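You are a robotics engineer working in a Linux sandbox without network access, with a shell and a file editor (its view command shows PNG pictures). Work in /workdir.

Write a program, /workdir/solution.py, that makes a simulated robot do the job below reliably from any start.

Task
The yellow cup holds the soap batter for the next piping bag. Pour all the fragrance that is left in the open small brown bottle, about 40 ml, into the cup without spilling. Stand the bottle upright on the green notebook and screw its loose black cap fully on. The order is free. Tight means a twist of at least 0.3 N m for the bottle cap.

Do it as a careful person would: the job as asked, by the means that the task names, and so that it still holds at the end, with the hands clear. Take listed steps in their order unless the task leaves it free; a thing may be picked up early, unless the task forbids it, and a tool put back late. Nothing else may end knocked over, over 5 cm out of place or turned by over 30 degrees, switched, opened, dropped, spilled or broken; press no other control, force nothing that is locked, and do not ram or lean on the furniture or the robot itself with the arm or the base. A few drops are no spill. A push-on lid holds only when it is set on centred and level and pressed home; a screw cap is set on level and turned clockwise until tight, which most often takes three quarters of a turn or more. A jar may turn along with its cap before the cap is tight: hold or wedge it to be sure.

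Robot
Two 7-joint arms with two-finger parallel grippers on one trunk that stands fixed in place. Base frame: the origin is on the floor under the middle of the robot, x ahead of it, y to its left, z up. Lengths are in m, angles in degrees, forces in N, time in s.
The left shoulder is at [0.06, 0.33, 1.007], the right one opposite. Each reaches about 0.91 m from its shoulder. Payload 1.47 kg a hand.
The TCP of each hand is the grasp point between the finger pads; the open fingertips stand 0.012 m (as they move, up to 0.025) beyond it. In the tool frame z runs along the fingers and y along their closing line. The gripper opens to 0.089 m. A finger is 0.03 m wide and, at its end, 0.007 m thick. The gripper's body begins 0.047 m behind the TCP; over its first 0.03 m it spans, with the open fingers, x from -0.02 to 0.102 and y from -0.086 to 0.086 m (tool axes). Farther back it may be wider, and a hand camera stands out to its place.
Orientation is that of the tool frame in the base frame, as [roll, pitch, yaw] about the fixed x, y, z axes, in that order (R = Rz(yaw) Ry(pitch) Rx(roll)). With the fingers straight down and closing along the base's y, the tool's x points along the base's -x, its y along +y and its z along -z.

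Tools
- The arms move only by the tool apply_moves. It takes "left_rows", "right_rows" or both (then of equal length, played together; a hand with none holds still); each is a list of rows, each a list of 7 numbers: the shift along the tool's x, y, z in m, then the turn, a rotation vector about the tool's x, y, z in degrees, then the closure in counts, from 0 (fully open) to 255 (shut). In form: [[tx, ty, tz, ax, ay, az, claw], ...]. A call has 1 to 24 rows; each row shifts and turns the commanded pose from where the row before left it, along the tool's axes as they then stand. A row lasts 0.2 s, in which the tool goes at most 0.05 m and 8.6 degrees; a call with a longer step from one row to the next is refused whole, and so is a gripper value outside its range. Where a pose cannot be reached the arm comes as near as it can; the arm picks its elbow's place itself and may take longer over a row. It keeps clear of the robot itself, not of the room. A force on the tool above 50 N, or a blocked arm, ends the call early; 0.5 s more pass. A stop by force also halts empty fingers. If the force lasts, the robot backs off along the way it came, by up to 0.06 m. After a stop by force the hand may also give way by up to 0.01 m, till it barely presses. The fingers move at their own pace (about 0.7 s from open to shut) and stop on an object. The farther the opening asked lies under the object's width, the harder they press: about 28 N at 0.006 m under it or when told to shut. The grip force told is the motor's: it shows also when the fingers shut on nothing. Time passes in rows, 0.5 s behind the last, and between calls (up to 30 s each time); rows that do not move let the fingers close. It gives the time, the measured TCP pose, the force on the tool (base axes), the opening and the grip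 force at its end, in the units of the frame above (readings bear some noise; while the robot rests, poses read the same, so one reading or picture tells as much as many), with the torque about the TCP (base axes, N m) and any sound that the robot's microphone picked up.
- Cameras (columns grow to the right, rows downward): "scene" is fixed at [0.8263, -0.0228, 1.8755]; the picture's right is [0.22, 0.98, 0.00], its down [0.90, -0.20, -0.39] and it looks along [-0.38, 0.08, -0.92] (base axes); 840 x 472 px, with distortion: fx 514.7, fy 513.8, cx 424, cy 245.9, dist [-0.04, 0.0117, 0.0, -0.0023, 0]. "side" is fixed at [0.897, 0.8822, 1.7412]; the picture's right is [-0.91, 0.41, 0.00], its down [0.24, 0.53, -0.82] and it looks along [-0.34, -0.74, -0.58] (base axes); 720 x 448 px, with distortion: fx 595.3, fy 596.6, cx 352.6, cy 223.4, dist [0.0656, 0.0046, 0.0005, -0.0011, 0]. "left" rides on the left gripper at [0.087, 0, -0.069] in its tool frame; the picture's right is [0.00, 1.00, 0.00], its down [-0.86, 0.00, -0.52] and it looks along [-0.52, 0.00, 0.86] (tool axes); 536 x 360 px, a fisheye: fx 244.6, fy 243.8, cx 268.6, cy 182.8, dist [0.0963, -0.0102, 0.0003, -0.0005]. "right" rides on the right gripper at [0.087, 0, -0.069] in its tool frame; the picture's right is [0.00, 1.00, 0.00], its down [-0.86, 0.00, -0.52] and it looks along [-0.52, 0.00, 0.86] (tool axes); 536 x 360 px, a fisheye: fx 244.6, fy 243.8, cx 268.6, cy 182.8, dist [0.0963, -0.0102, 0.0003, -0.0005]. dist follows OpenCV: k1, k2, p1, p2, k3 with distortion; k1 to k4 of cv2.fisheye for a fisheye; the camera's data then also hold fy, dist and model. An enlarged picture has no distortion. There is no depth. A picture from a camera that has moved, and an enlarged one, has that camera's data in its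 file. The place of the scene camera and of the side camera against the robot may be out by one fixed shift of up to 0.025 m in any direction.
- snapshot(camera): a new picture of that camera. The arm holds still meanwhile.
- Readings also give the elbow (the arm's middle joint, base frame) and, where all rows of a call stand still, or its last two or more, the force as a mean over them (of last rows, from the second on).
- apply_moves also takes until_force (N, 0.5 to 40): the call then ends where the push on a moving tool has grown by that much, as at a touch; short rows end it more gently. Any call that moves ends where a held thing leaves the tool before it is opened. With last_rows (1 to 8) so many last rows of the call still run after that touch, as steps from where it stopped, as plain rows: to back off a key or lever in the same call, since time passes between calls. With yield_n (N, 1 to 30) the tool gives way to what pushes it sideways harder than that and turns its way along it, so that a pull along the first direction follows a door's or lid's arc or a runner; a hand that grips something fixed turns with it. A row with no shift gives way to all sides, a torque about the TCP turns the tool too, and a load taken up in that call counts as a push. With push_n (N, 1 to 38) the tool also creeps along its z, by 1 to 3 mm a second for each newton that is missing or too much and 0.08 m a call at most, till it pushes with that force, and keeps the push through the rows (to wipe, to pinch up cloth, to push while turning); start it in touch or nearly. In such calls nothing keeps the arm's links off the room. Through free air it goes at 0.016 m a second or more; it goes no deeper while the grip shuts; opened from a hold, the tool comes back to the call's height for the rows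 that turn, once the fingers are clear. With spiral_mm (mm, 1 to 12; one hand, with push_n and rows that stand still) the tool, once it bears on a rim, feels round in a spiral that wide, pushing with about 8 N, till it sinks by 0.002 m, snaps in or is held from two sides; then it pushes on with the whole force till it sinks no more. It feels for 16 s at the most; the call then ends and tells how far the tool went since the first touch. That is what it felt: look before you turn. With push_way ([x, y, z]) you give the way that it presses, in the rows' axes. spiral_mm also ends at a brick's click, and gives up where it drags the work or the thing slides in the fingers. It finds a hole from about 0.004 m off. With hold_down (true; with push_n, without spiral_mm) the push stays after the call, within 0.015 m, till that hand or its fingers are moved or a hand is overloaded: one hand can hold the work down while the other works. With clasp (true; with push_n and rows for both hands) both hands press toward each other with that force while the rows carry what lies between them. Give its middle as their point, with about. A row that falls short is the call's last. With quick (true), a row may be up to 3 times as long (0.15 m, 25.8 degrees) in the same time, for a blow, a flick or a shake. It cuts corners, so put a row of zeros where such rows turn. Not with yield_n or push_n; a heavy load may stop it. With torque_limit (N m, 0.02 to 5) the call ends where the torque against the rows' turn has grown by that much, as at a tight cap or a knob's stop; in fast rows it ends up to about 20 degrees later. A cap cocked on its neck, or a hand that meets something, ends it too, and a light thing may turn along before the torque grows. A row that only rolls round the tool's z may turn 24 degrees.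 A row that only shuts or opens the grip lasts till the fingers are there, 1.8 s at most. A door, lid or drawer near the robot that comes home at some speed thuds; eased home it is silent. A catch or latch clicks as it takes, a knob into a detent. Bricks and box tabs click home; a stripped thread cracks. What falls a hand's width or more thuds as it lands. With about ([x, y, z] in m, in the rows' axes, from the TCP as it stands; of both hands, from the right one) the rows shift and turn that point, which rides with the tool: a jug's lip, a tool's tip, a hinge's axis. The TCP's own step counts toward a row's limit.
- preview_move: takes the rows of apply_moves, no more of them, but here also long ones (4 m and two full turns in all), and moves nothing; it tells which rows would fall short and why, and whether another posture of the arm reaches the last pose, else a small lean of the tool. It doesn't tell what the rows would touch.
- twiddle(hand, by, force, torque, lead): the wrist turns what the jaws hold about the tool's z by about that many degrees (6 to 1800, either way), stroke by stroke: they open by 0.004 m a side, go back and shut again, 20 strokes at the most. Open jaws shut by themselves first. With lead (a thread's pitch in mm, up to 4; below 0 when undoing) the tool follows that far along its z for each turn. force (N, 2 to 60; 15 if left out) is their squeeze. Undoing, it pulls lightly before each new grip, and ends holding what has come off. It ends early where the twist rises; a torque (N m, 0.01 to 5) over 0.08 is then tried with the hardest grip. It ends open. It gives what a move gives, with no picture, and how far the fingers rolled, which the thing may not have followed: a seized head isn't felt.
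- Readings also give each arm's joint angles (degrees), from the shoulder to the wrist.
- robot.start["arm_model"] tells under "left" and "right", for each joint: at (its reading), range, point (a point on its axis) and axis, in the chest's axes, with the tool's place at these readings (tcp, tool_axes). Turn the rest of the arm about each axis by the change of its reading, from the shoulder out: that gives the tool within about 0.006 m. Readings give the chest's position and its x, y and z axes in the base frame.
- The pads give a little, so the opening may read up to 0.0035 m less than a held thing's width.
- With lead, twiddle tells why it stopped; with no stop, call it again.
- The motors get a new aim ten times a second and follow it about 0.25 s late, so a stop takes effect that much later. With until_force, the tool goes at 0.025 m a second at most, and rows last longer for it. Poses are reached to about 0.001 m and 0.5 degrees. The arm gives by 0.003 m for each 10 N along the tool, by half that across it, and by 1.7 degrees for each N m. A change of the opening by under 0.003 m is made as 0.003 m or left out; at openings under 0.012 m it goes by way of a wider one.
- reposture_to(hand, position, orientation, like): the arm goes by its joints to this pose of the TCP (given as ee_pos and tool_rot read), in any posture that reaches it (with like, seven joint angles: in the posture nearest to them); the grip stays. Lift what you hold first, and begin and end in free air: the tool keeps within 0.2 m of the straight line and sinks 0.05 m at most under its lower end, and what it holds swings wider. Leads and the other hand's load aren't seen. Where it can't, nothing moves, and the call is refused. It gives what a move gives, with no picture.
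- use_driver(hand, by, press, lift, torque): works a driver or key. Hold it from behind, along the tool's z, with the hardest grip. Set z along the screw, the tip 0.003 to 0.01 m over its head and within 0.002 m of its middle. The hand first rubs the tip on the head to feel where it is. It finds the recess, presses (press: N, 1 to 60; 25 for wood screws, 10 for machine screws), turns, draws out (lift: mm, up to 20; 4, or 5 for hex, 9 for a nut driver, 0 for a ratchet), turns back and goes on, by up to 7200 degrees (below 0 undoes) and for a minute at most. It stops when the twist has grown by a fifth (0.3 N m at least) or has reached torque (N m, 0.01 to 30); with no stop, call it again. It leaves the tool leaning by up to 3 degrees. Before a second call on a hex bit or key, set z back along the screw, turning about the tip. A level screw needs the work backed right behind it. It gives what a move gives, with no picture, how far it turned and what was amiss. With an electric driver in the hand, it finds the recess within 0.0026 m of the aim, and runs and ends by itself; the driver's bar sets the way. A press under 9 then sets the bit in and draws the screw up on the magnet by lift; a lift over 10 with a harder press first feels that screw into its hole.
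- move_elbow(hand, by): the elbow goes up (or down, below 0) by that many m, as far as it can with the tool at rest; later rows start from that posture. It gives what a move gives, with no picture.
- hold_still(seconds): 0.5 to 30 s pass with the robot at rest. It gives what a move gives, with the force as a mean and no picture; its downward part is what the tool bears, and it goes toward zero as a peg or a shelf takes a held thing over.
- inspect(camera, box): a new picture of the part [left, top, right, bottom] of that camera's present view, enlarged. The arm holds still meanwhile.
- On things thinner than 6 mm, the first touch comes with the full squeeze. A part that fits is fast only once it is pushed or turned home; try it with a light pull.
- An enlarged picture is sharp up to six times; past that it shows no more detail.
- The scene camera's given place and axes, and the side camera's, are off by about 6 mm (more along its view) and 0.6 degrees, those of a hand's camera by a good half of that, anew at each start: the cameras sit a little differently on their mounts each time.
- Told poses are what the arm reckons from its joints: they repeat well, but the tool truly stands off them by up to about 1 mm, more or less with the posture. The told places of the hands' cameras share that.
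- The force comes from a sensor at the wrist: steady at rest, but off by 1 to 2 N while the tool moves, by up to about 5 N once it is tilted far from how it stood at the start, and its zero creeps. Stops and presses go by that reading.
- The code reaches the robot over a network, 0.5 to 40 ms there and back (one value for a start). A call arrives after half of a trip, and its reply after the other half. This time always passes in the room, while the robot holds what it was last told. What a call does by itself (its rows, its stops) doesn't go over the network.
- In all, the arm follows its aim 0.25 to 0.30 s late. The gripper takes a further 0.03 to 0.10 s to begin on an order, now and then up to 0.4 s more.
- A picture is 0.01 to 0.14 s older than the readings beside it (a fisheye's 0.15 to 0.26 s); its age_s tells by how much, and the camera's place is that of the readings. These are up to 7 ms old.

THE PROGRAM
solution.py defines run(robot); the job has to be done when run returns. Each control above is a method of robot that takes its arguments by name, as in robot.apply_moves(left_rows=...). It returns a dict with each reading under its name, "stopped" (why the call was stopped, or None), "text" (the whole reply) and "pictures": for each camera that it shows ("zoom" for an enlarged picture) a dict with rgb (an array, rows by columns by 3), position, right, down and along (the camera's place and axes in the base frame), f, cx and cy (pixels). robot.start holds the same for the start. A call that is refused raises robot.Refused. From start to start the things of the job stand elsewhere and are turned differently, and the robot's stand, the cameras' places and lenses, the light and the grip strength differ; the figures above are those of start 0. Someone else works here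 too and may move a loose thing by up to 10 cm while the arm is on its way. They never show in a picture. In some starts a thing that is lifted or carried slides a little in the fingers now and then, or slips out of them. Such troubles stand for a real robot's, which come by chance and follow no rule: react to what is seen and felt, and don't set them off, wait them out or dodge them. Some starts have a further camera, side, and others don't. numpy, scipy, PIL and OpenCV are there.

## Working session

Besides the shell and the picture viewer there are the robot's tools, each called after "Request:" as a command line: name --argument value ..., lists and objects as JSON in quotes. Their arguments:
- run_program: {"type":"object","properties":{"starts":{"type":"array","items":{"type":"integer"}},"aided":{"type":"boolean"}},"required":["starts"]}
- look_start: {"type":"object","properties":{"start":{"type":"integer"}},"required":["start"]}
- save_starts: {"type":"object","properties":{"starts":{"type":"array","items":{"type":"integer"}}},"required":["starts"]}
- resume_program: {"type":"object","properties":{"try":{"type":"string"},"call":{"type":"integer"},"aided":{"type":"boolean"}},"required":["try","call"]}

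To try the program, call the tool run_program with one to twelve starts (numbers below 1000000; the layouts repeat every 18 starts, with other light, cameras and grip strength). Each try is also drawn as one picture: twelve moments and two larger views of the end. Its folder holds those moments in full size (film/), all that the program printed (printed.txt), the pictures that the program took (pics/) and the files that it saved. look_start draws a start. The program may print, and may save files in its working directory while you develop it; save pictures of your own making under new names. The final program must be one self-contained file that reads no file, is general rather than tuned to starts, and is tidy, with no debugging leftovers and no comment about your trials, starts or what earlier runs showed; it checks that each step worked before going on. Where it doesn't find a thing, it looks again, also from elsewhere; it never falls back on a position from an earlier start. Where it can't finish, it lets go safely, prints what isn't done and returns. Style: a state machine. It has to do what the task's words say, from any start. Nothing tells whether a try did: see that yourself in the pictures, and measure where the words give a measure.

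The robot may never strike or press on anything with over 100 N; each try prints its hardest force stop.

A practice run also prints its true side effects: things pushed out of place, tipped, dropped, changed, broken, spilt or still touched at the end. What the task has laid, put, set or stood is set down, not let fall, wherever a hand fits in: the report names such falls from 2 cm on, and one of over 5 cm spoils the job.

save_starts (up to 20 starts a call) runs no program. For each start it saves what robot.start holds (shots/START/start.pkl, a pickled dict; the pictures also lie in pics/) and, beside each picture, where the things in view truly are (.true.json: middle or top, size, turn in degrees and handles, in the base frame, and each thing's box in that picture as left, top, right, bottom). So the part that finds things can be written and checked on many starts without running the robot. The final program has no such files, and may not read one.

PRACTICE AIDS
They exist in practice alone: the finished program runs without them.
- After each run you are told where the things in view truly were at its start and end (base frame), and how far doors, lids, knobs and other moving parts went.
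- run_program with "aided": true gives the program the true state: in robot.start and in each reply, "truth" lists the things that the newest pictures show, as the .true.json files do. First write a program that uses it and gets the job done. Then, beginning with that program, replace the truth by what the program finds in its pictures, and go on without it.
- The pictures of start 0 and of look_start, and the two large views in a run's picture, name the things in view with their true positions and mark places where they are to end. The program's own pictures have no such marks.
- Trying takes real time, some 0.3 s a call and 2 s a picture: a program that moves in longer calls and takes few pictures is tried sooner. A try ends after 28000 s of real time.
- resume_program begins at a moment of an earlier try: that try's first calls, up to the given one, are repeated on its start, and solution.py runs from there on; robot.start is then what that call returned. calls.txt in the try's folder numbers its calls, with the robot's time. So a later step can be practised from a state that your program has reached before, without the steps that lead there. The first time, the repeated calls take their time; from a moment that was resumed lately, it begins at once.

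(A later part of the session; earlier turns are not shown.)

View /workdir/m0.png

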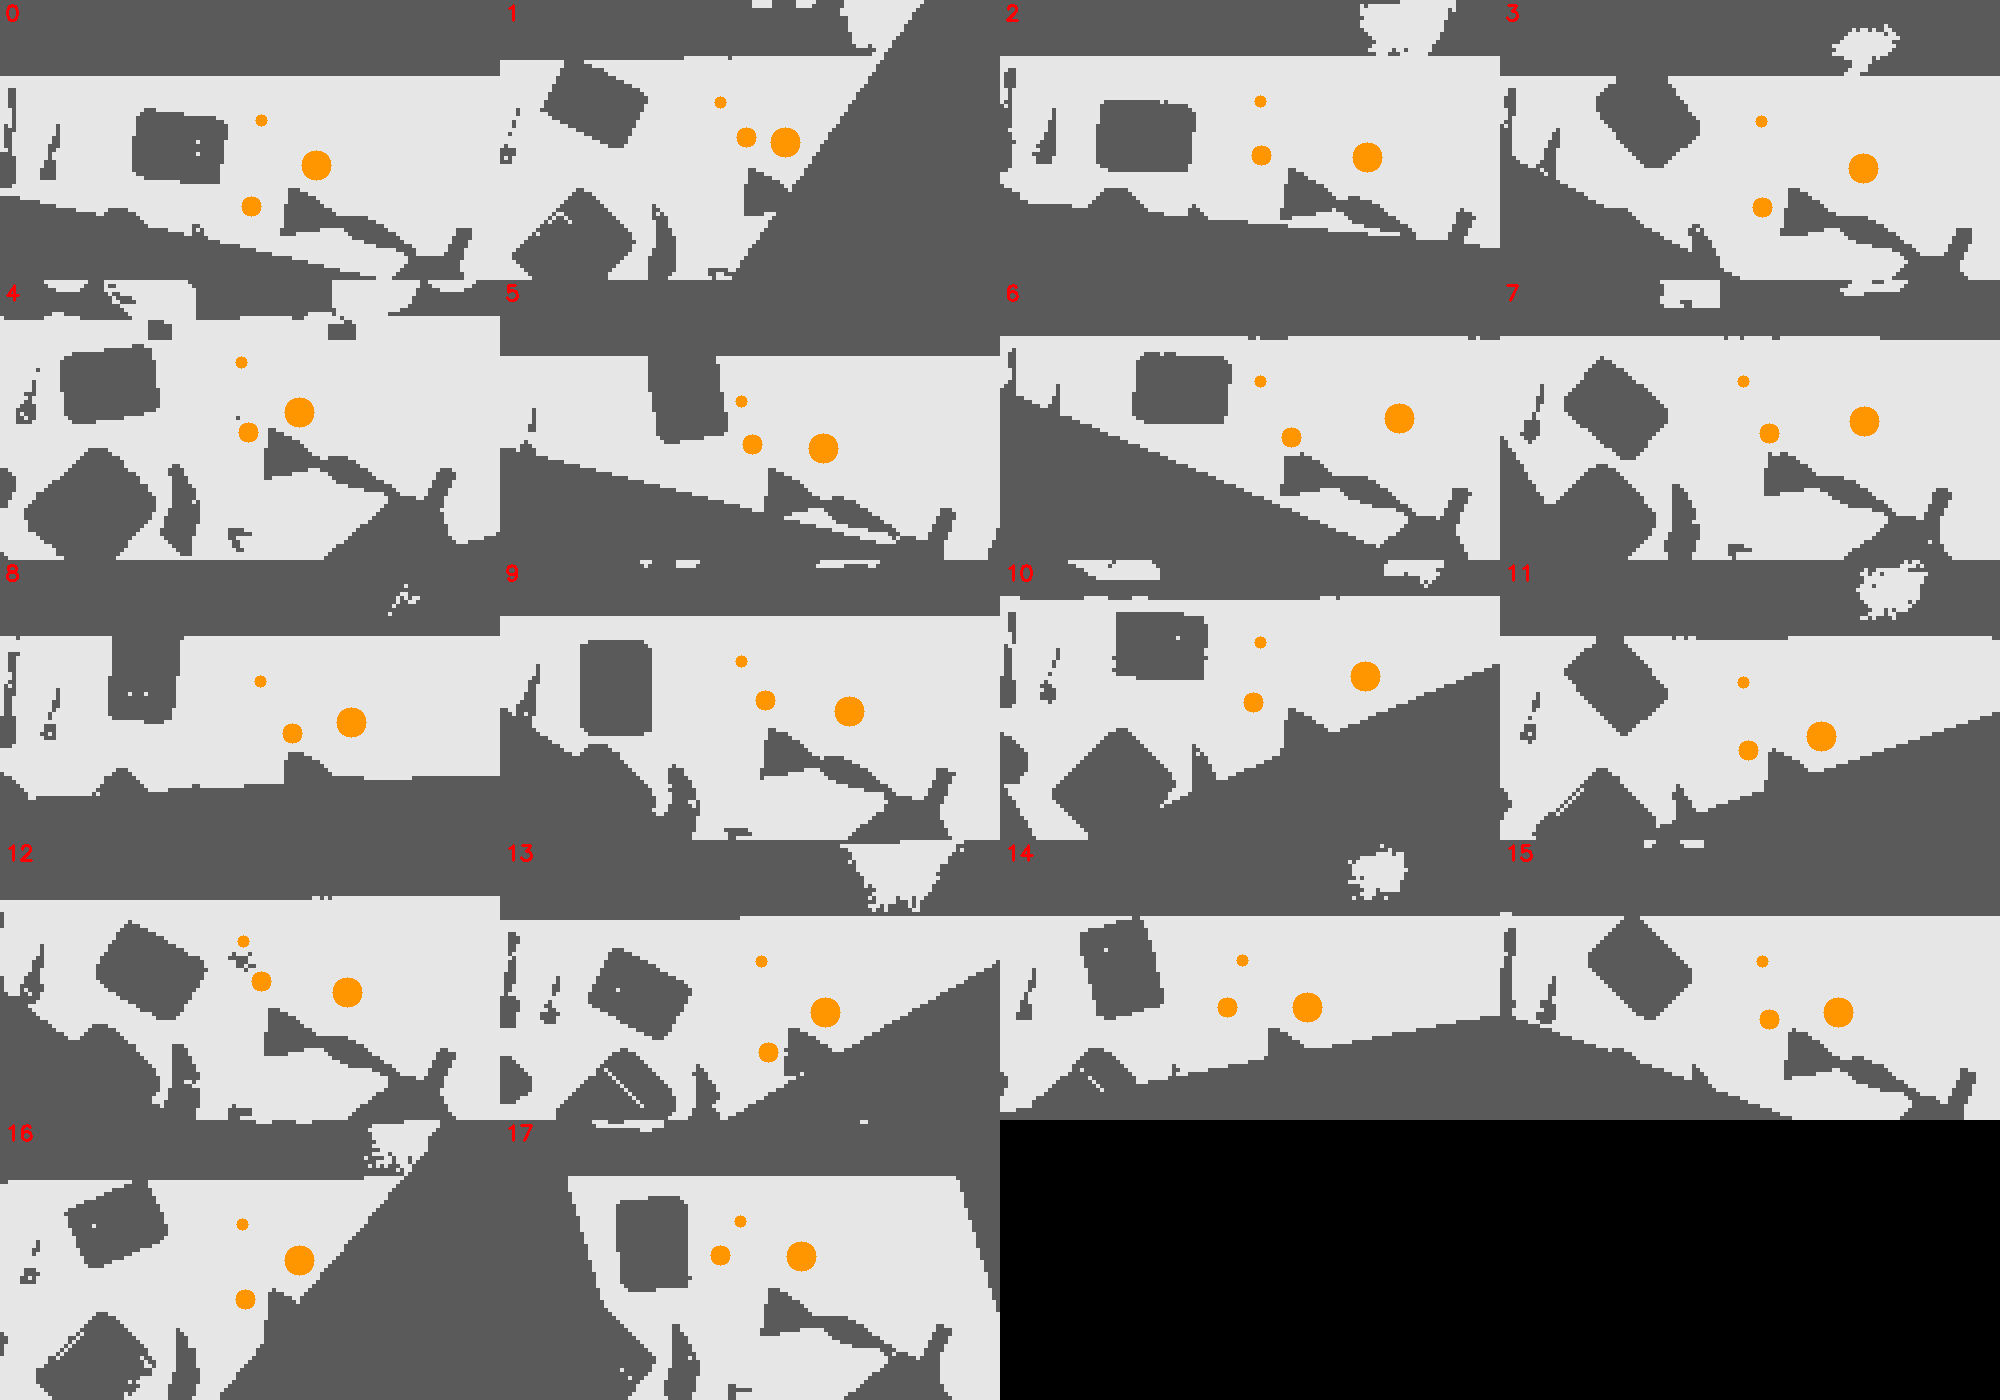

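```bash
cd /workdir; ls; ls src dev; wc -l src/*; cat src/a_geometry.py src/b_vision.py
```

```text
dev
m0.png
m1.png
m2.png
pics
runs
shots
solution.py
src
start0
summ.py
dev:
arm0.py
base.py
build.sh
c1.py
cal.py
cal2.py
caps.py
f1.py
k1.py
main.py
p1.py
sheet.py
t1.py
t2.py
t3.py
t4.py
t5.py
t6.py
t7.py
t8.py
t9.py
tail.py
v1.py
v2.py
v3.py

src:
a_geometry.py
b_vision.py
c_arm.py
d_bench.py
e_job.py
   77 src/a_geometry.py
  305 src/b_vision.py
  221 src/c_arm.py
  112 src/d_bench.py
  537 src/e_job.py
 1252 total
"""Pour the fragrance into the yellow cup, screw the bottle's cap on and stand the bottle on the notebook.

The left hand takes the bottle from the side, pours, and later holds it on the counter while the right
hand screws the cap on from above. The right hand then carries it to the notebook. The job is a state
machine (class Job); a step that finds it has not worked lets go, parks the arms and looks anew.
Lengths are in m, angles in degrees, and places in the base frame unless a name says "tool".
"""
from collections import namedtuple

import cv2
import numpy as np
from scipy.sparse import coo_matrix
from scipy.sparse.csgraph import dijkstra
from scipy.spatial.transform import Rotation

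# ---------------------------------------------------------------------------------------------- geometry

UP = np.array([0.0, 0.0, 1.0])
Pose = namedtuple("Pose", "place axes")


class Setback(Exception):
    """A step did not work out; the text says what was seen or felt."""


def unit(vectors):
    return vectors / np.maximum(np.linalg.norm(vectors, axis=-1, keepdims=True), 1e-12)


def turn(vector):
    """Rotation matrix of a rotation vector."""
    return Rotation.from_rotvec(np.asarray(vector, float), degrees=True).as_matrix()


def turn_between(first, second):
    """Rotation vector, in the axes of first, that takes first to second."""
    return Rotation.from_matrix(first.T @ second).as_rotvec(degrees=True)


def heading(yaw):
    return np.array([np.cos(np.radians(yaw)), np.sin(np.radians(yaw)), 0.0])


def bearing(vector):
    return float(np.degrees(np.arctan2(vector[1], vector[0])))


def apart(first, second):
    """Distance seen from above."""
    return float(np.hypot(first[0] - second[0], first[1] - second[1]))


def lean(axis):
    """Angle of a unit vector from the vertical."""
    return float(np.degrees(np.arccos(np.clip(axis[2], -1, 1))))


def tool_axes(yaw, pitch):
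    """Fingers pointing along yaw and down by pitch, camera on top (at pitch 90: on the side of yaw)."""
    return turn(yaw * UP) @ turn([0, pitch, 0]) @ np.array([[0.0, 0, 1], [0, -1, 0], [1, 0, 0]])


def shifted(pose, shift):
    return Pose(pose.place + shift, pose.axes)


def steps_along(poses, step, step_turn):
    """The poses after the first, with more put in so that no step is longer than given."""
    way = []
    for start, end in zip(poses, poses[1:]):
        shift, twist = end.place - start.place, turn_between(start.axes, end.axes)
        count = int(np.ceil(max(np.linalg.norm(shift) / step, np.linalg.norm(twist) / step_turn, 1e-6)))
        way += [Pose(start.place + shift * i / count, start.axes @ turn(twist * i / count))
                for i in range(1, count + 1)]
    return way


# ------------------------------------------------------------------------------------------------ vision

def fingertip(width):
    """How far the fingertips stand beyond the TCP at this opening."""
    return np.sqrt(0.055 ** 2 - (width / 2 - 0.009) ** 2) - 0.030


class View:
    """A picture with its camera; shift is the known error of the camera's told place."""

    def __init__(self, picture, shift):
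        self.rgb = np.asarray(picture["rgb"], np.float32)
        self.eye = np.asarray(picture["position"], float) + shift
        self.axes = unit(np.array([picture["right"], picture["down"], picture["along"]], float))
        self.focal = np.array([picture["f"], picture.get("fy", picture["f"])])
        self.middle = np.array([picture["cx"], picture["cy"]])
        self.fisheye = picture.get("model") == "fisheye"
        self.dist = np.zeros(5) if picture.get("dist") is None else np.asarray(picture["dist"], float)
        self.hidden = np.zeros(self.rgb.shape[:2], np.uint8)
        if self.fisheye:
            rows, columns = np.indices(self.hidden.shape)
            self.hidden[np.hypot(columns - self.middle[0], rows - self.middle[1]) > 1.18 * self.focal[0]] = 1
        # Colours as shares of the counter's white, which takes out brightness and colour cast.
        some = self.rgb[::4, ::4].reshape(-1, 3)
        grey = some.mean(axis=1)
        low, high = np.percentile(grey, [72, 92])
        white = np.median(some[(grey >= low) & (grey <= high)], axis=0)
        self.colour = cv2.GaussianBlur(self.rgb, (0, 0), 0.8) / np.maximum(white, 1)
        self.brightness = self.colour.max(axis=2)
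        self.unyellow = 0.7 + self.colour @ np.float32([-0.5, -0.5, 1])

    def project(self, points):
        local = (points - self.eye) @ self.axes.T
        if self.fisheye:
            angle = np.arctan2(np.linalg.norm(local[..., :2], axis=-1, keepdims=True), local[..., 2:])
            flat = unit(local[..., :2]) * angle * np.polyval([*self.dist[3::-1], 1], angle ** 2)
        else:
            k1, k2, p1, p2, k3 = self.dist
            flat = np.clip(local[..., :2] / np.maximum(local[..., 2:], 1e-6), -1.5, 1.5)
            square = (flat ** 2).sum(axis=-1, keepdims=True)
            flat = (flat * np.polyval([k3, k2, k1, 1], square) + square * [p2, p1]
                    + 2 * flat * (flat @ [p2, p1])[..., None])
        return self.middle + self.focal * flat

    def onto_level(self, pixels, height):
        """Where the rays through these pixels meet a level plane."""
        undistort = cv2.fisheye.undistortPoints if self.fisheye else cv2.undistortPoints
        flat = undistort(((pixels - self.middle) / self.focal).reshape(-1, 1, 2), np.eye(3), self.dist)
        rays = np.c_[flat.reshape(-1, 2), np.ones(len(flat))] @ self.axes
        return self.eye + rays * (height - self.eye[2]) / np.minimum(rays[:, 2:], -1e-3)

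    def sample(self, image, pixels, outside=0.0):
        grid = pixels.astype(np.float32)
        return cv2.remap(image, grid[..., 0], grid[..., 1], cv2.INTER_LINEAR, borderValue=(outside,) * 4)

    def shows(self, points):
        if len(points) == 0:
            return np.zeros(0, bool)
        return self.sample(self.hidden, self.project(points)[None], outside=1)[0] == 0

    def hide_gripper(self, pose, width):
        """Mark what a gripper's fingers and palm cover in this picture."""
        tip, inner = fingertip(width), width / 2 - 0.0012
        boxes = [((-0.0175, 0.0175), (inner, inner + 0.014), (tip - 0.045, tip + 0.002)),
                 ((-0.021, 0.021), (inner + 0.004, inner + 0.036), (-0.06, tip - 0.038)),
                 ((-0.021, 0.021), (0.03, inner + 0.05), (-0.08, tip - 0.055)),
                 ((-0.03, 0.026), (0.0, 0.056), (-0.075, -0.045))]
        for box in boxes:
            corners = np.array(np.meshgrid(*[np.linspace(*span, 4) for span in box])).reshape(3, -1).T
            for side in (1, -1):
                pixels = self.project(pose.place + corners * [1, side, 1] @ pose.axes.T)
                cv2.fillConvexPoly(self.hidden, cv2.convexHull(np.round(pixels).astype(np.int32)), 1)

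    def hide_balls(self, balls):
        """Mark what these balls (rows of middle and radius) cover in this picture."""
        for ball, pixel in zip(balls, self.project(balls[:, :3])):
            depth = (ball[:3] - self.eye) @ self.axes[2]
            if depth > ball[3]:
                cv2.circle(self.hidden, np.round(pixel).astype(int).tolist(), int(ball[3] * self.focal[0] / depth), 1, -1)

    def edges(self, image, points, normals, reach):
        """Search along the normals of an outline for steps from low (inside) to high.

        Returns the steps' offsets in pixels, their weights (0 where there is none) and pixels per m.
        """
        pixels = self.project(points)
        way = (self.project(points + 1e-4 * normals) - pixels) / 1e-4
        offsets = np.arange(-np.ceil(reach) - 1.5, np.ceil(reach) + 2, 0.5)
        line = pixels[:, None] + unit(way)[:, None] * offsets[:, None]
        values = self.sample(image, line)
        rise = (values[:, 4:] - values[:, :-4]) / (np.abs(values[:, :-4]) + 0.25)
        rise[self.sample(self.hidden, line[:, 2:-2], outside=1) > 0] = 0
        offsets, rows = offsets[2:-2], np.arange(len(points))
        near = np.argmax(rise[:, 1:-1] * np.exp(-0.3 * (offsets[1:-1] / reach) ** 2), axis=1) + 1
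        slope = values[:, 4:] - values[:, :-4]
        for _ in range(2):
            near = np.clip(near + (slope[rows, near + 1] > slope[rows, near]), 1, len(offsets) - 2)
        before, peak, after = (slope[rows, near + i] for i in (-1, 0, 1))
        found = offsets[near] + 0.25 * (after - before) / np.maximum(2 * peak - before - after, 1e-6)
        weights = np.clip((rise[rows, near] - 0.06) / 0.12, 0, 1) * (peak >= np.maximum(before, after))
        return np.where(weights > 0, found, 0), weights, np.linalg.norm(way, axis=1)


def settle(equations, offsets, weights, prior, tolerance):
    """Robust least squares: the change that explains the offsets (pixels), each row of prior a (row, aim)."""
    change, trust = np.zeros(equations.shape[1]), weights
    for _ in range(4):
        rows = np.vstack([equations * trust[:, None], prior[0]])
        change = np.linalg.lstsq(rows, np.r_[offsets * trust, prior[1]], rcond=None)[0]
        trust = weights / (1 + ((offsets - equations @ change) / tolerance) ** 2)
    return change


# Silhouette edges of one finger: start, end and outward side, in tool axes from the pad's tip.
FINGER_EDGES = np.array([[[0.012, 0, -0.0012], [-0.012, 0, -0.0012], [0, -1, 1]],
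                         [[-0.0155, 0, -0.004], [-0.0155, 0, -0.034], [-1, -1, 0]],
                         [[0.015, 0.002, -0.0023], [0.015, 0.006, -0.0023], [1, 0, 1]],
                         [[0.015, 0.0067, -0.002], [0.015, 0.0067, -0.012], [1, 1, 0]],
                         [[0.015, 0.0076, -0.018], [0.015, 0.0076, -0.033], [1, 1, 0]]])


def mount_error(picture, pose, width):
    """Shift of a hand camera (tool axes) that puts the open fingers where it shows them, and the match."""
    edges = np.vstack([(FINGER_EDGES + np.outer([1, 1, 0], [0, width / 2, fingertip(width)])) * [1, side, 1]
                       for side in (1, -1)]) @ pose.axes.T
    start, end, outward = np.repeat(edges, 10, axis=0).transpose(1, 0, 2)
    points = pose.place + start + (end - start) * np.tile(np.linspace(0, 1, 10), len(edges))[:, None]
    view, results = View(picture, 0.0), []
    told = view.eye
    for shift in np.vstack([np.zeros(3), 0.005 * np.eye(3), -0.005 * np.eye(3)]):
        for reach in (12, 8, 5, 3, 2):
            view.eye = told + pose.axes @ shift
            normals = unit(np.cross(end - start, points - view.eye))
            normals *= np.sign((normals * outward).sum(axis=1, keepdims=True))
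            offsets, weights, scale = view.edges(view.brightness, points, normals, reach)
            shift = shift + settle(-normals @ pose.axes * scale[:, None], offsets, weights,
                                   (100 * np.eye(3), -100 * shift), reach / 3)
        results.append((shift, np.mean(weights / (1 + offsets ** 2))))
    return max(results, key=lambda result: result[1])


Find = namedtuple("Find", "foot axis match seen")
LEVEL = 0.03 * np.eye(6)[:2]    # the freedom of a standing thing: rows of shift and turn, by their likely size


class Round:
    """A round thing, given by its profile: (radius, height) from the foot's rim to the top's.

    Below the height clear_from it mirrors the counter, so its outline counts only above that.
    """

    def __init__(self, name, tint, profile, clear_from):
        self.name, self.tint, self.clear_from = name, tint, clear_from
        self.profile = np.array(profile, float)
        self.radius, self.height = self.profile.max(axis=0)
        along = unit(np.diff(np.vstack([[0, 0], self.profile, [0, self.height]]), axis=0))
        self.faces = np.c_[along[:, 1], -along[:, 0]]

    def outline(self, foot, axis, eye):
        """Points of the silhouette seen from eye, their outward normals and the length each stands for."""
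        level = (eye - foot) @ axis
        toward = eye - foot - level * axis
        distance = max(np.linalg.norm(toward), 1e-6)
        angles, ones = np.radians(np.arange(2.5, 360, 5)), np.ones(72)
        found = []    # rows of: angle, radius, height, normal (out, up), extent (round, out, up)
        for (radius, height), below, above in zip(self.profile, self.faces, self.faces[1:]):
            if above[1] > below[1]:
                ray = np.c_[radius - distance * np.cos(angles), ones * (height - level)]
                first, second = ray @ below, ray @ above
                normal = unit(np.outer(np.abs(second), below) + np.outer(np.abs(first), above))
                rows = np.c_[angles, np.outer(ones, [radius, height]), normal, np.outer(ones, [radius / 11.5, 0, 0])]
                found.append(rows[first * second < 0])
        for start, end, face in zip(self.profile, self.profile[1:], self.faces[1:]):
            count = int(np.ceil(np.linalg.norm(end - start) / 0.002))
            spots = start + np.outer((np.arange(count) + 0.5) / count, end - start)
            cosine = (spots[:, 0] + face[1] / face[0] * (spots[:, 1] - level)) / distance
            for side in (1, -1):
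                rows = np.c_[side * np.arccos(np.clip(cosine, -1, 1)), spots,
                             np.tile([*face, 0, *(end - start) / count], (count, 1))]
                found.append(rows[np.abs(cosine) < 1])
        table = np.vstack(found)
        out = np.c_[np.cos(table[:, 0]), np.sin(table[:, 0]), np.zeros(len(table))]
        points, normals, extents = (out * table[:, [i]] + UP * table[:, [i + 1]] for i in (1, 3, 6))
        rays = unit(points - [distance, 0, level])
        lengths = np.linalg.norm(np.cross(extents + np.cross(UP, out) * table[:, [5]], rays), axis=1)
        probes = (points + 0.0006 * normals)[:, None] + rays[:, None] * np.linspace(-0.12, 0.12, 49)[:, None]
        bound = np.interp(probes[..., 2], self.profile[:, 1], self.profile[:, 0], left=-1, right=-1)
        keep = (np.hypot(probes[..., 0], probes[..., 1]) > bound).all(axis=1) & (points[:, 2] >= self.clear_from)
        frame = np.array([unit(toward), np.cross(axis, unit(toward)), axis])
        return foot + points[keep] @ frame, normals[keep] @ frame, lengths[keep]

    def fit(self, views, foot, axis, freedom, slack):
        """Move the outline onto the edges in the views, from a place that is right to within slack."""
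        total = np.zeros(len(freedom))
        for share in (1, 0.7, 0.4, 0.2, 0, 0):
            pivot, parts, whole = foot + axis * self.height / 2, [], 0.0
            for view in views:
                points, normals, lengths = self.outline(foot, axis, view.eye)
                shown, whole = view.shows(points), whole + lengths.sum()
                if shown.any():
                    points, normals, lengths = points[shown], normals[shown], lengths[shown]
                    reach = np.clip(share * slack * view.focal[0] / np.linalg.norm(pivot - view.eye), 2, 25)
                    image = view.unyellow if self.tint == "yellow" else view.brightness
                    offsets, weights, scale = view.edges(image, points, normals, reach)
                    motion = np.c_[normals, np.cross(points - pivot, normals)] @ freedom.T
                    parts.append(np.c_[offsets, weights, lengths, motion * scale[:, None]])
            if not parts:
                return Find(foot, axis, 0.0, 0.0)
            table = np.vstack(parts)
            offsets, weights, lengths = table[:, :3].T
            change = settle(table[:, 3:], offsets, weights * np.sqrt(lengths / 0.002),
                            (np.eye(len(total)), -total), max(0.8, reach / 3))
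            total, motion = total + change, change @ freedom
            axis = turn(np.degrees(motion[3:])) @ axis
            foot = pivot + motion[:3] - axis * self.height / 2
        match = np.average(weights * (np.abs(offsets) < 1.3), weights=lengths)
        return Find(foot, axis, float(match), float(lengths.sum() / whole))

    def has_tint(self, view, find):
        """Whether the picture has this thing's colour just inside the outline of a find."""
        points, normals, lengths = self.outline(find.foot, find.axis, view.eye)
        shown = view.shows(points) & view.shows(points - 0.005 * normals)
        if not shown.any():
            return False
        colours = view.sample(view.colour, view.project(points - 0.005 * normals)[None, shown])[0]
        if self.tint == "yellow":
            return np.average(is_yellow(colours), weights=lengths[shown]) > 0.35
        colour = np.median(colours, axis=0)
        return is_dark(colour) and (self.tint == "brown") == (colour[0] > 1.1 * colour[1:].mean())

    def near(self, view, foot, slack=0.012):
        """The thing standing within slack of foot, or None."""
        find = self.fit([view], foot, UP, LEVEL, slack)
        good = find.match > 0.55 and find.seen > 0.45 and apart(find.foot, foot) < 3 * slack
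        return find if good and self.has_tint(view, find) else None

    def in_grip(self, view, pose, foot, axis, slides):
        """The thing between the pads of the tool at pose, tried from foot and after each of the slides."""
        across, closing, along = pose.axes.T
        freedom = np.array([[*0.012 * across, 0, 0, 0], [*0.012 * along, 0, 0, 0], [*0.001 * closing, 0, 0, 0],
                            [0, 0, 0, *0.03 * closing]])
        best = self.fit([view], foot, axis, freedom, 0.004)
        for slide in slides if best.match < 0.85 else []:
            other = self.fit([view], foot + slide, axis, freedom, 0.006)
            best = max(best, other, key=lambda find: find.match * np.sqrt(find.seen))
        return best if best.match > 0.55 and best.seen > 0.2 else None

    def search(self, view, floor, possible):
        """The best find of the thing standing at the height floor, at a possible place, or None."""
        mask = (view.unyellow < 0.57 if self.tint == "yellow" else is_dark(view.colour)) & (view.hidden == 0)
        mask = cv2.morphologyEx(mask.astype(np.uint8), cv2.MORPH_CLOSE, np.ones((3, 3), np.uint8))
        finds = []
        for contour in cv2.findContours(mask, cv2.RETR_EXTERNAL, cv2.CHAIN_APPROX_NONE)[0]:
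            moments = cv2.moments(contour)
            if moments["m00"] < 20:
                continue
            blob = cv2.drawContours(np.zeros_like(mask), [contour], 0, 1, cv2.FILLED)
            depth = cv2.distanceTransform(blob, cv2.DIST_L2, 5)
            pixels = np.array([[moments["m10"] / moments["m00"], moments["m01"] / moments["m00"]],
                               cv2.minMaxLoc(depth)[3]])
            for middle in view.onto_level(pixels, floor + self.height / 2):
                size = depth.max() * np.linalg.norm(middle - view.eye) / view.focal[0]
                if possible(middle) and 0.45 < size / self.radius < 1.8:
                    finds.append(self.near(view, np.r_[middle[:2], floor], 0.015))
        finds = [find for find in finds if find and possible(find.foot)]
        return max(finds, key=lambda find: find.match * find.seen, default=None)


def is_dark(colour):
    red, green, blue = np.moveaxis(colour, -1, 0)
    return (colour.max(axis=-1) < 0.55) & (blue - red < 0.08) & (green - red < 0.05) & (green - blue < 0.1)


def is_yellow(colour):
    red, green, blue = np.moveaxis(colour, -1, 0)
    return (blue < 0.55 * green) & (green > 0.2) & (green > 0.68 * red) & (green < 1.05 * red)


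def is_green(colour):
    red, green, blue = np.moveaxis(colour, -1, 0)
    return (green > 1.2 * red + 0.02) & (green > 1.15 * blue + 0.02)


BODY = [(0.0238, 0), (0.0238, 0.074), (0.0199, 0.083), (0.0107, 0.0948)]
BOTTLE = Round("bottle", "brown", BODY + [(0.0107, 0.111)], 0.05)
CAPPED = Round("bottle", "brown", BODY + [(0.0107, 0.0988), (0.0144, 0.099), (0.0144, 0.114)], 0.05)
CAP = Round("cap", "black", [(0.0144, 0), (0.0144, 0.015)], -0.001)
CUP = Round("cup", "yellow", [(0.033, 0), (0.0386, 0.117)], 0.03)
NOTEBOOK_SIZE, NOTEBOOK_HEIGHT = (0.155, 0.21), 0.013
Notebook = namedtuple("Notebook", "middle corners")


def find_notebook(view, floor):
    """The green rectangle of the notebook's size, or None."""
    mask = (is_green(view.colour) & (view.hidden == 0)).astype(np.uint8)
    mask = cv2.morphologyEx(mask, cv2.MORPH_OPEN, np.ones((3, 3), np.uint8))
    for contour in cv2.findContours(mask, cv2.RETR_EXTERNAL, cv2.CHAIN_APPROX_NONE)[0]:
        if len(contour) > 40:
            rim = view.onto_level(contour[:, 0].astype(float), floor + NOTEBOOK_HEIGHT)[:, :2].astype(np.float32)
            box = cv2.minAreaRect(rim)
            if np.allclose(sorted(box[1]), NOTEBOOK_SIZE, rtol=0.15):
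                return Notebook(np.array([*box[0], floor + NOTEBOOK_HEIGHT]), cv2.boxPoints(box))
    return None
```

```bash
cd /workdir; cat src/c_arm.py src/d_bench.py
```

```text
# -------------------------------------------------------------------------------------------------- arms

SIDE_POSTURE = [25, 10, 12, 115, -88, 55, 115]     # fingers near level, wrist high above the hand
DOWN_POSTURE = [38, 20, -8, 80, 3, 80, 25]         # fingers down, camera away from the robot
HAND_BALLS = np.array([[0, 0, -0.247, 0.04], [0, 0, -0.19, 0.04], [0, 0, -0.14, 0.04],
                       [0, 0.025, -0.10, 0.032], [0, -0.025, -0.10, 0.032],
                       [0, 0.03, -0.068, 0.024], [0, -0.03, -0.068, 0.024],
                       [0.093, 0, -0.08, 0.022], [0.06, 0, -0.10, 0.015],
                       [-0.046, 0, -0.095, 0.019], [-0.046, 0, -0.115, 0.019]])
FINGER_BALLS = np.array([[0, 0.028, -0.08, 0.017], [0, 0.016, -0.052, 0.018], [0.007, 0.004, -0.03, 0.011],
                         [-0.007, 0.004, -0.03, 0.011], [0.007, 0.003, -0.01, 0.01], [-0.007, 0.003, -0.01, 0.01]])
OPEN = 0.089
Load = namedtuple("Load", "thing foot axis")    # what a hand holds, in its tool frame


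class Link:
    """The robot, with its latest readings."""

    def __init__(self, robot):
        self.robot, self.readings = robot, robot.start

    def call(self, name, **arguments):
        try:
            reply = getattr(self.robot, name)(**arguments)
        except self.robot.Refused as refusal:
            raise Setback(f"{name} was refused: {refusal}") from refusal
        if "left_ee_pos" in reply:
            self.readings = reply
        return reply

    def picture(self, camera):
        return self.call("snapshot", camera=camera)["pictures"][camera]


class Chain:
    """An arm's joints, to foresee which postures a way leads through."""

    def __init__(self, start, hand):
        model = start["arm_model"][hand]
        chest, chest_axes = np.array(start["chest position"]), np.array(start["chest axes"]).T
        self.rest = np.array(model["at"], float)
        self.limits = np.array(model["range"], float) + [14, -14]
        self.points = np.array(model["point"]) @ chest_axes.T + chest
        self.axes = unit(np.array(model["axis"]) @ chest_axes.T)
        self.tool = Pose(chest_axes @ model["tcp"] + chest, chest_axes @ np.array(model["tool_axes"]).T)
        self.cross = np.array([np.cross(np.eye(3), axis) for axis in self.axes])

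    def forward(self, joints):
        """The tool's pose, and a point on each joint's axis with that axis."""
        angles = np.radians(joints - self.rest)[:, None, None]
        turns = np.eye(3) + np.sin(angles) * self.cross + (1 - np.cos(angles)) * (self.cross @ self.cross)
        rotation, shift, points, axes = np.eye(3), np.zeros(3), np.empty((7, 3)), np.empty((7, 3))
        for i in range(7):
            points[i], axes[i] = rotation @ self.points[i] + shift, rotation @ self.axes[i]
            rotation = rotation @ turns[i]
            shift = points[i] - rotation @ self.points[i]
        return Pose(rotation @ self.tool.place + shift, rotation @ self.tool.axes), points, axes

    def solve(self, pose, joints, rounds=40):
        """The posture near joints that reaches pose well within the joints' ranges, or None."""
        joints = np.array(joints, float)
        for _ in range(rounds):
            now, points, axes = self.forward(joints)
            miss = np.r_[pose.place - now.place, 0.3 * now.axes @ np.radians(turn_between(now.axes, pose.axes))]
            if np.linalg.norm(miss) < 1e-3:
                return joints if np.all((joints > self.limits[:, 0]) & (joints < self.limits[:, 1])) else None
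            jacobian = np.vstack([np.cross(axes, now.place - points).T, 0.3 * axes.T])
            change = np.degrees(jacobian.T @ np.linalg.solve(jacobian @ jacobian.T + 1e-4 * np.eye(6), miss))
            joints = joints + change * min(1, 20 / np.abs(change).max())
        return None

    def balls(self, joints, width):
        """Balls (rows of middle and radius) that together enclose forearm and hand; the hand's come last."""
        pose, points, axes = self.forward(joints)
        elbow, wrist = points[3], points[4]
        forearm = [[*elbow + (wrist - elbow) * share, 0.06] for share in (0, 0.25, 0.5, 0.75)]
        forearm += [[*wrist + axes[5] * reach, 0.05] for reach in (-0.05, 0, 0.05)]
        finger = FINGER_BALLS + [0, width / 2, fingertip(width), 0]
        hand = np.vstack([HAND_BALLS, finger, finger * [1, -1, 1, 1]])
        return np.vstack([forearm, np.c_[pose.place + hand[:, :3] @ pose.axes.T, hand[:, 3]]])


class Arm:
    """One arm with its gripper and its camera."""

    def __init__(self, link, hand):
        self.link, self.hand, self.side = link, hand, 1 if hand == "left" else -1
        self.chain = Chain(link.readings, hand)
        self.aim, self.claw, self.load = self.pose, 0, None
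        self.mount, self.mount_match = np.zeros(3), 0.0

    def reading(self, name):
        return np.array(self.link.readings[f"{self.hand}_{name}"], float)

    @property
    def pose(self):
        return Pose(self.reading("ee_pos"), Rotation.from_euler("xyz", self.reading("tool_rot"), degrees=True).as_matrix())

    @property
    def joints(self):
        return self.reading("joint angles")

    @property
    def width(self):
        return float(self.reading("gripper_width"))

    @property
    def yaw(self):
        return bearing(np.cross(UP, self.aim.axes[:, 1]))

    def play(self, poses, step, step_turn, **options):
        """Lead the tool through the poses; returns why it was stopped, or None."""
        way = steps_along([self.aim, *poses], step, step_turn)
        for first in range(0, len(way), 24):
            rows, aim = [], self.aim
            for pose in way[first:first + 24]:
                shift, twist = aim.axes.T @ (pose.place - aim.place), turn_between(aim.axes, pose.axes)
                rows.append([*shift.tolist(), *twist.tolist(), self.claw])
                aim = pose
            stopped = self.link.call("apply_moves", **{self.hand + "_rows": rows}, **options)["stopped"]
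            self.aim = self.pose if stopped else aim
            if stopped:
                return stopped
        return None

    def move(self, *poses, step=0.03, step_turn=7):
        """Go through the poses and make sure of the arrival."""
        stopped = self.play(poses, step, step_turn)
        if stopped:
            raise Setback(stopped)
        self.check_arrival(poses[-1])

    def check_arrival(self, goal):
        pose = self.pose
        if np.linalg.norm(pose.place - goal.place) > 0.008 or np.linalg.norm(turn_between(pose.axes, goal.axes)) > 4:
            self.aim = pose
            raise Setback(f"the {self.hand} hand fell short of its pose")

    def move_exactly(self, goal, step=0.01):
        """Go to the pose, then take out what the readings show to be left over."""
        self.move(goal, step=step)
        self.rest()
        pose = self.pose
        if np.linalg.norm(pose.place - goal.place) > 0.0007 or np.linalg.norm(turn_between(pose.axes, goal.axes)) > 0.5:
            self.aim = pose
            self.move(goal)

    def swing(self, goal, joints):
        """Go by the joints, through free air, to the pose in that posture."""
        angles = Rotation.from_matrix(goal.axes).as_euler("xyz", degrees=True)
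        stopped = self.link.call("reposture_to", hand=self.hand, position=goal.place.tolist(),
                                 orientation=angles.tolist(), like=joints.tolist())["stopped"]
        self.aim = self.pose if stopped else goal
        if stopped:
            raise Setback(stopped)
        self.check_arrival(goal)

    def feel_down(self, depth):
        """Go down until something is touched, by depth at most; tells whether it was."""
        stopped = self.play([shifted(self.aim, -depth * UP)], 0.002, 7, until_force=3)
        if stopped and "left the tool" in stopped:
            raise Setback(stopped)
        return bool(stopped)

    def open(self, width):
        self.load = None
        self.set_claw(max(0, round((OPEN - width) / OPEN * 255)))

    def set_claw(self, claw):
        self.claw = claw
        if self.link.call("apply_moves", **{self.hand + "_rows": [[0, 0, 0, 0, 0, 0, claw]]})["stopped"]:
            self.aim = self.pose

    def grasp(self, thing, foot):
        """Shut on the thing that stands at foot between the fingers."""
        self.set_claw(255)
        pose = self.pose
        self.load = Load(thing, pose.axes.T @ (foot - pose.place) * [1, 0, 1], pose.axes.T @ UP)
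        if not self.has_hold():
            self.load = None
            raise Setback(f"the {self.hand} fingers shut to {self.width:.3f} m, not on the {thing.name}")

    def has_hold(self):
        return self.load is not None and -0.005 < self.width - 2 * self.load.thing.radius < 0.003

    def held(self):
        """Foot and axis of the load in the base frame."""
        pose = self.pose
        return pose.place + pose.axes @ self.load.foot, pose.axes @ self.load.axis

    def carrying(self, foot, yaw):
        """The pose in which the load stands upright at foot."""
        axes = tool_axes(yaw, np.degrees(np.arctan2(-self.load.axis[2], self.load.axis[0])))
        return Pose(foot - axes @ self.load.foot, axes)

    def rest(self, seconds=0.5):
        self.link.call("hold_still", seconds=seconds)

    def mean(self, name, count):
        """Mean of a reading over so many short rests."""
        values = []
        for _ in range(count):
            self.rest()
            values.append(self.reading(name))
        return np.mean(values, axis=0)

    def look(self, picture=None):
        """The hand camera's view; its mount is checked against the fingers while they are open."""
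        if picture is None:
            self.rest()
            picture = self.link.picture(self.hand)
        pose = self.pose
        if self.width > 0.07 and self.mount_match < 0.9:
            mount, match = mount_error(picture, pose, self.width)
            if match > max(self.mount_match, 0.5):
                self.mount, self.mount_match = mount, match
        view = View(picture, pose.axes @ self.mount)
        view.hide_gripper(pose, self.width)
        return view


# ------------------------------------------------------------------------------------------- the counter

USUAL_COUNTER = 0.9    # height from which the counter's own is measured
CELL = 0.01
CELLS = np.stack(np.meshgrid(np.arange(0.25, 0.95, CELL), np.arange(-0.6, 0.65, CELL), indexing="ij"), axis=-1)
BESIDE_CUP = 0.10      # distance at which the bottle passes the cup


def within_work(place):
    return bool(np.all((place[:2] > CELLS[0, 0]) & (place[:2] < CELLS[-1, -1])))


def cell_of(place):
    index = np.round((np.asarray(place)[..., :2] - CELLS[0, 0]) / CELL).astype(int)
    return tuple(np.moveaxis(np.clip(index, 0, np.array(CELLS.shape[:2]) - 1), -1, 0))


def from_segment(points, start, end):
    """Distance of the points from a segment, seen from above."""
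    points, way = points[..., :2] - start[:2], (end - start)[:2]
    share = np.clip(points @ way / max(way @ way, 1e-9), 0, 1)
    return np.linalg.norm(points - share[..., None] * way, axis=-1)


class Bench:
    """What is known of the counter and of the things on it."""

    def __init__(self):
        self.height = USUAL_COUNTER
        self.feet = {}    # by name, of the round things that stand on the counter
        self.notebook = None
        self.bare = np.ones(CELLS.shape[:2], bool)

    def on_notebook(self, points, margin=0.0):
        """Which points lie over the notebook, grown by margin."""
        corners = self.notebook.corners
        sides = np.array([corners[1] - corners[0], corners[2] - corners[1]])
        along = np.abs((points[..., :2] - self.notebook.middle[:2]) @ unit(sides).T)
        return np.all(along < np.linalg.norm(sides, axis=1) / 2 + margin, axis=-1)

    def ground(self, points, margin=0.0):
        """Height of the counter, or of the notebook, under the points."""
        if self.notebook is None:
            return self.height
        return self.height + NOTEBOOK_HEIGHT * self.on_notebook(points, margin)

    def standing(self, place):
        return np.array([place[0], place[1], self.ground(place)])

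    def chart(self, view):
        """Note where the counter is bare, taking it to be so behind the things that are known."""
        points = np.dstack([CELLS, np.full(self.bare.shape, self.height)])
        colour = view.sample(view.colour, view.project(points))
        self.bare = (colour.min(axis=2) > 0.68) & (np.ptp(colour, axis=2) < 0.12)
        for thing in (BOTTLE, CUP, CAP):
            if thing.name in self.feet:
                foot = self.feet[thing.name]
                behind = view.onto_level(view.project(foot + thing.height * UP), self.height)[0]
                self.bare |= from_segment(CELLS, foot, behind) < thing.radius + 0.02

    def room(self, avoid_notebook):
        """For each cell, its distance from the counter's edge and from whatever is in a low bottle's way."""
        free = self.bare & ~self.on_notebook(CELLS, 0.01) if avoid_notebook else self.bare | self.on_notebook(CELLS, 0.02)
        room = CELL * (cv2.distanceTransform(free.astype(np.uint8), cv2.DIST_L2, 5) - 0.5)
        for name, radius in (("cap", 0.02), ("cup", BESIDE_CUP - 0.04)):
            if name in self.feet:
                room = np.minimum(room, np.linalg.norm(CELLS - self.feet[name][:2], axis=2) - radius)
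        return room

    def clearance(self, balls, feet):
        """Least distance of the balls from the standing things at feet, and from what lies flat."""
        middles, radii = balls[:, :3], balls[:, 3]
        tall, flat = 1.0, np.min(middles[:, 2] - radii - self.ground(middles, 0.02))
        for thing in (CAPPED, CUP, CAP):
            if thing.name in feet:
                offset = middles - feet[thing.name]
                outside = np.maximum([np.hypot(*offset[:, :2].T) - thing.radius, offset[:, 2] - thing.height], 0)
                gap = np.min(np.hypot(*outside) - radii)
                tall, flat = (tall, min(flat, gap)) if thing is CAP else (min(tall, gap), flat)
        return tall, flat


class Routes:
    """The shortest ways for a bottle carried low from one place, clear of things and of the edge."""

    def __init__(self, bench, start, yaw, avoid_notebook):
        self.start, self.room = start[:2], bench.room(avoid_notebook)
        cup = bench.feet["cup"]
        # The hand follows behind the bottle, so the bottle cannot pass on the far side of the cup.
        shade = from_segment(CELLS, cup, cup + 0.4 * heading(yaw)) < 0.04
        self.cost = 1 + 1500 * np.maximum(0.04 - self.room, 0) + 50 * shade
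        index = np.arange(self.cost.size).reshape(self.cost.shape)
        pairs = [(index[1:], index[:-1], 1), (index[:, 1:], index[:, :-1], 1),
                 (index[1:, 1:], index[:-1, :-1], 2 ** 0.5), (index[1:, :-1], index[:-1, 1:], 2 ** 0.5)]
        first, second = (np.concatenate([pair[i].ravel() for pair in pairs]) for i in (0, 1))
        lengths = np.concatenate([np.full(pair[0].size, pair[2] * CELL) for pair in pairs])
        graph = coo_matrix((lengths * (self.cost.flat[first] + self.cost.flat[second]) / 2, (first, second)),
                           shape=(index.size, index.size))
        total, self.before = dijkstra(graph, False, index[cell_of(start)], return_predecessors=True)
        self.total = total.reshape(index.shape)

    def to(self, goal):
        """Points of the way to goal, about one cell apart."""
        trail = [np.ravel_multi_index(cell_of(goal), self.total.shape)]
        while self.before[trail[-1]] >= 0:
            trail.append(self.before[trail[-1]])
        points = np.vstack([self.start, CELLS.reshape(-1, 2)[trail[-2:0:-1]], goal[:2]])
        for _ in range(4):
            points[1:-1] = (points[:-2] + 2 * points[1:-1] + points[2:]) / 4
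        return points
```

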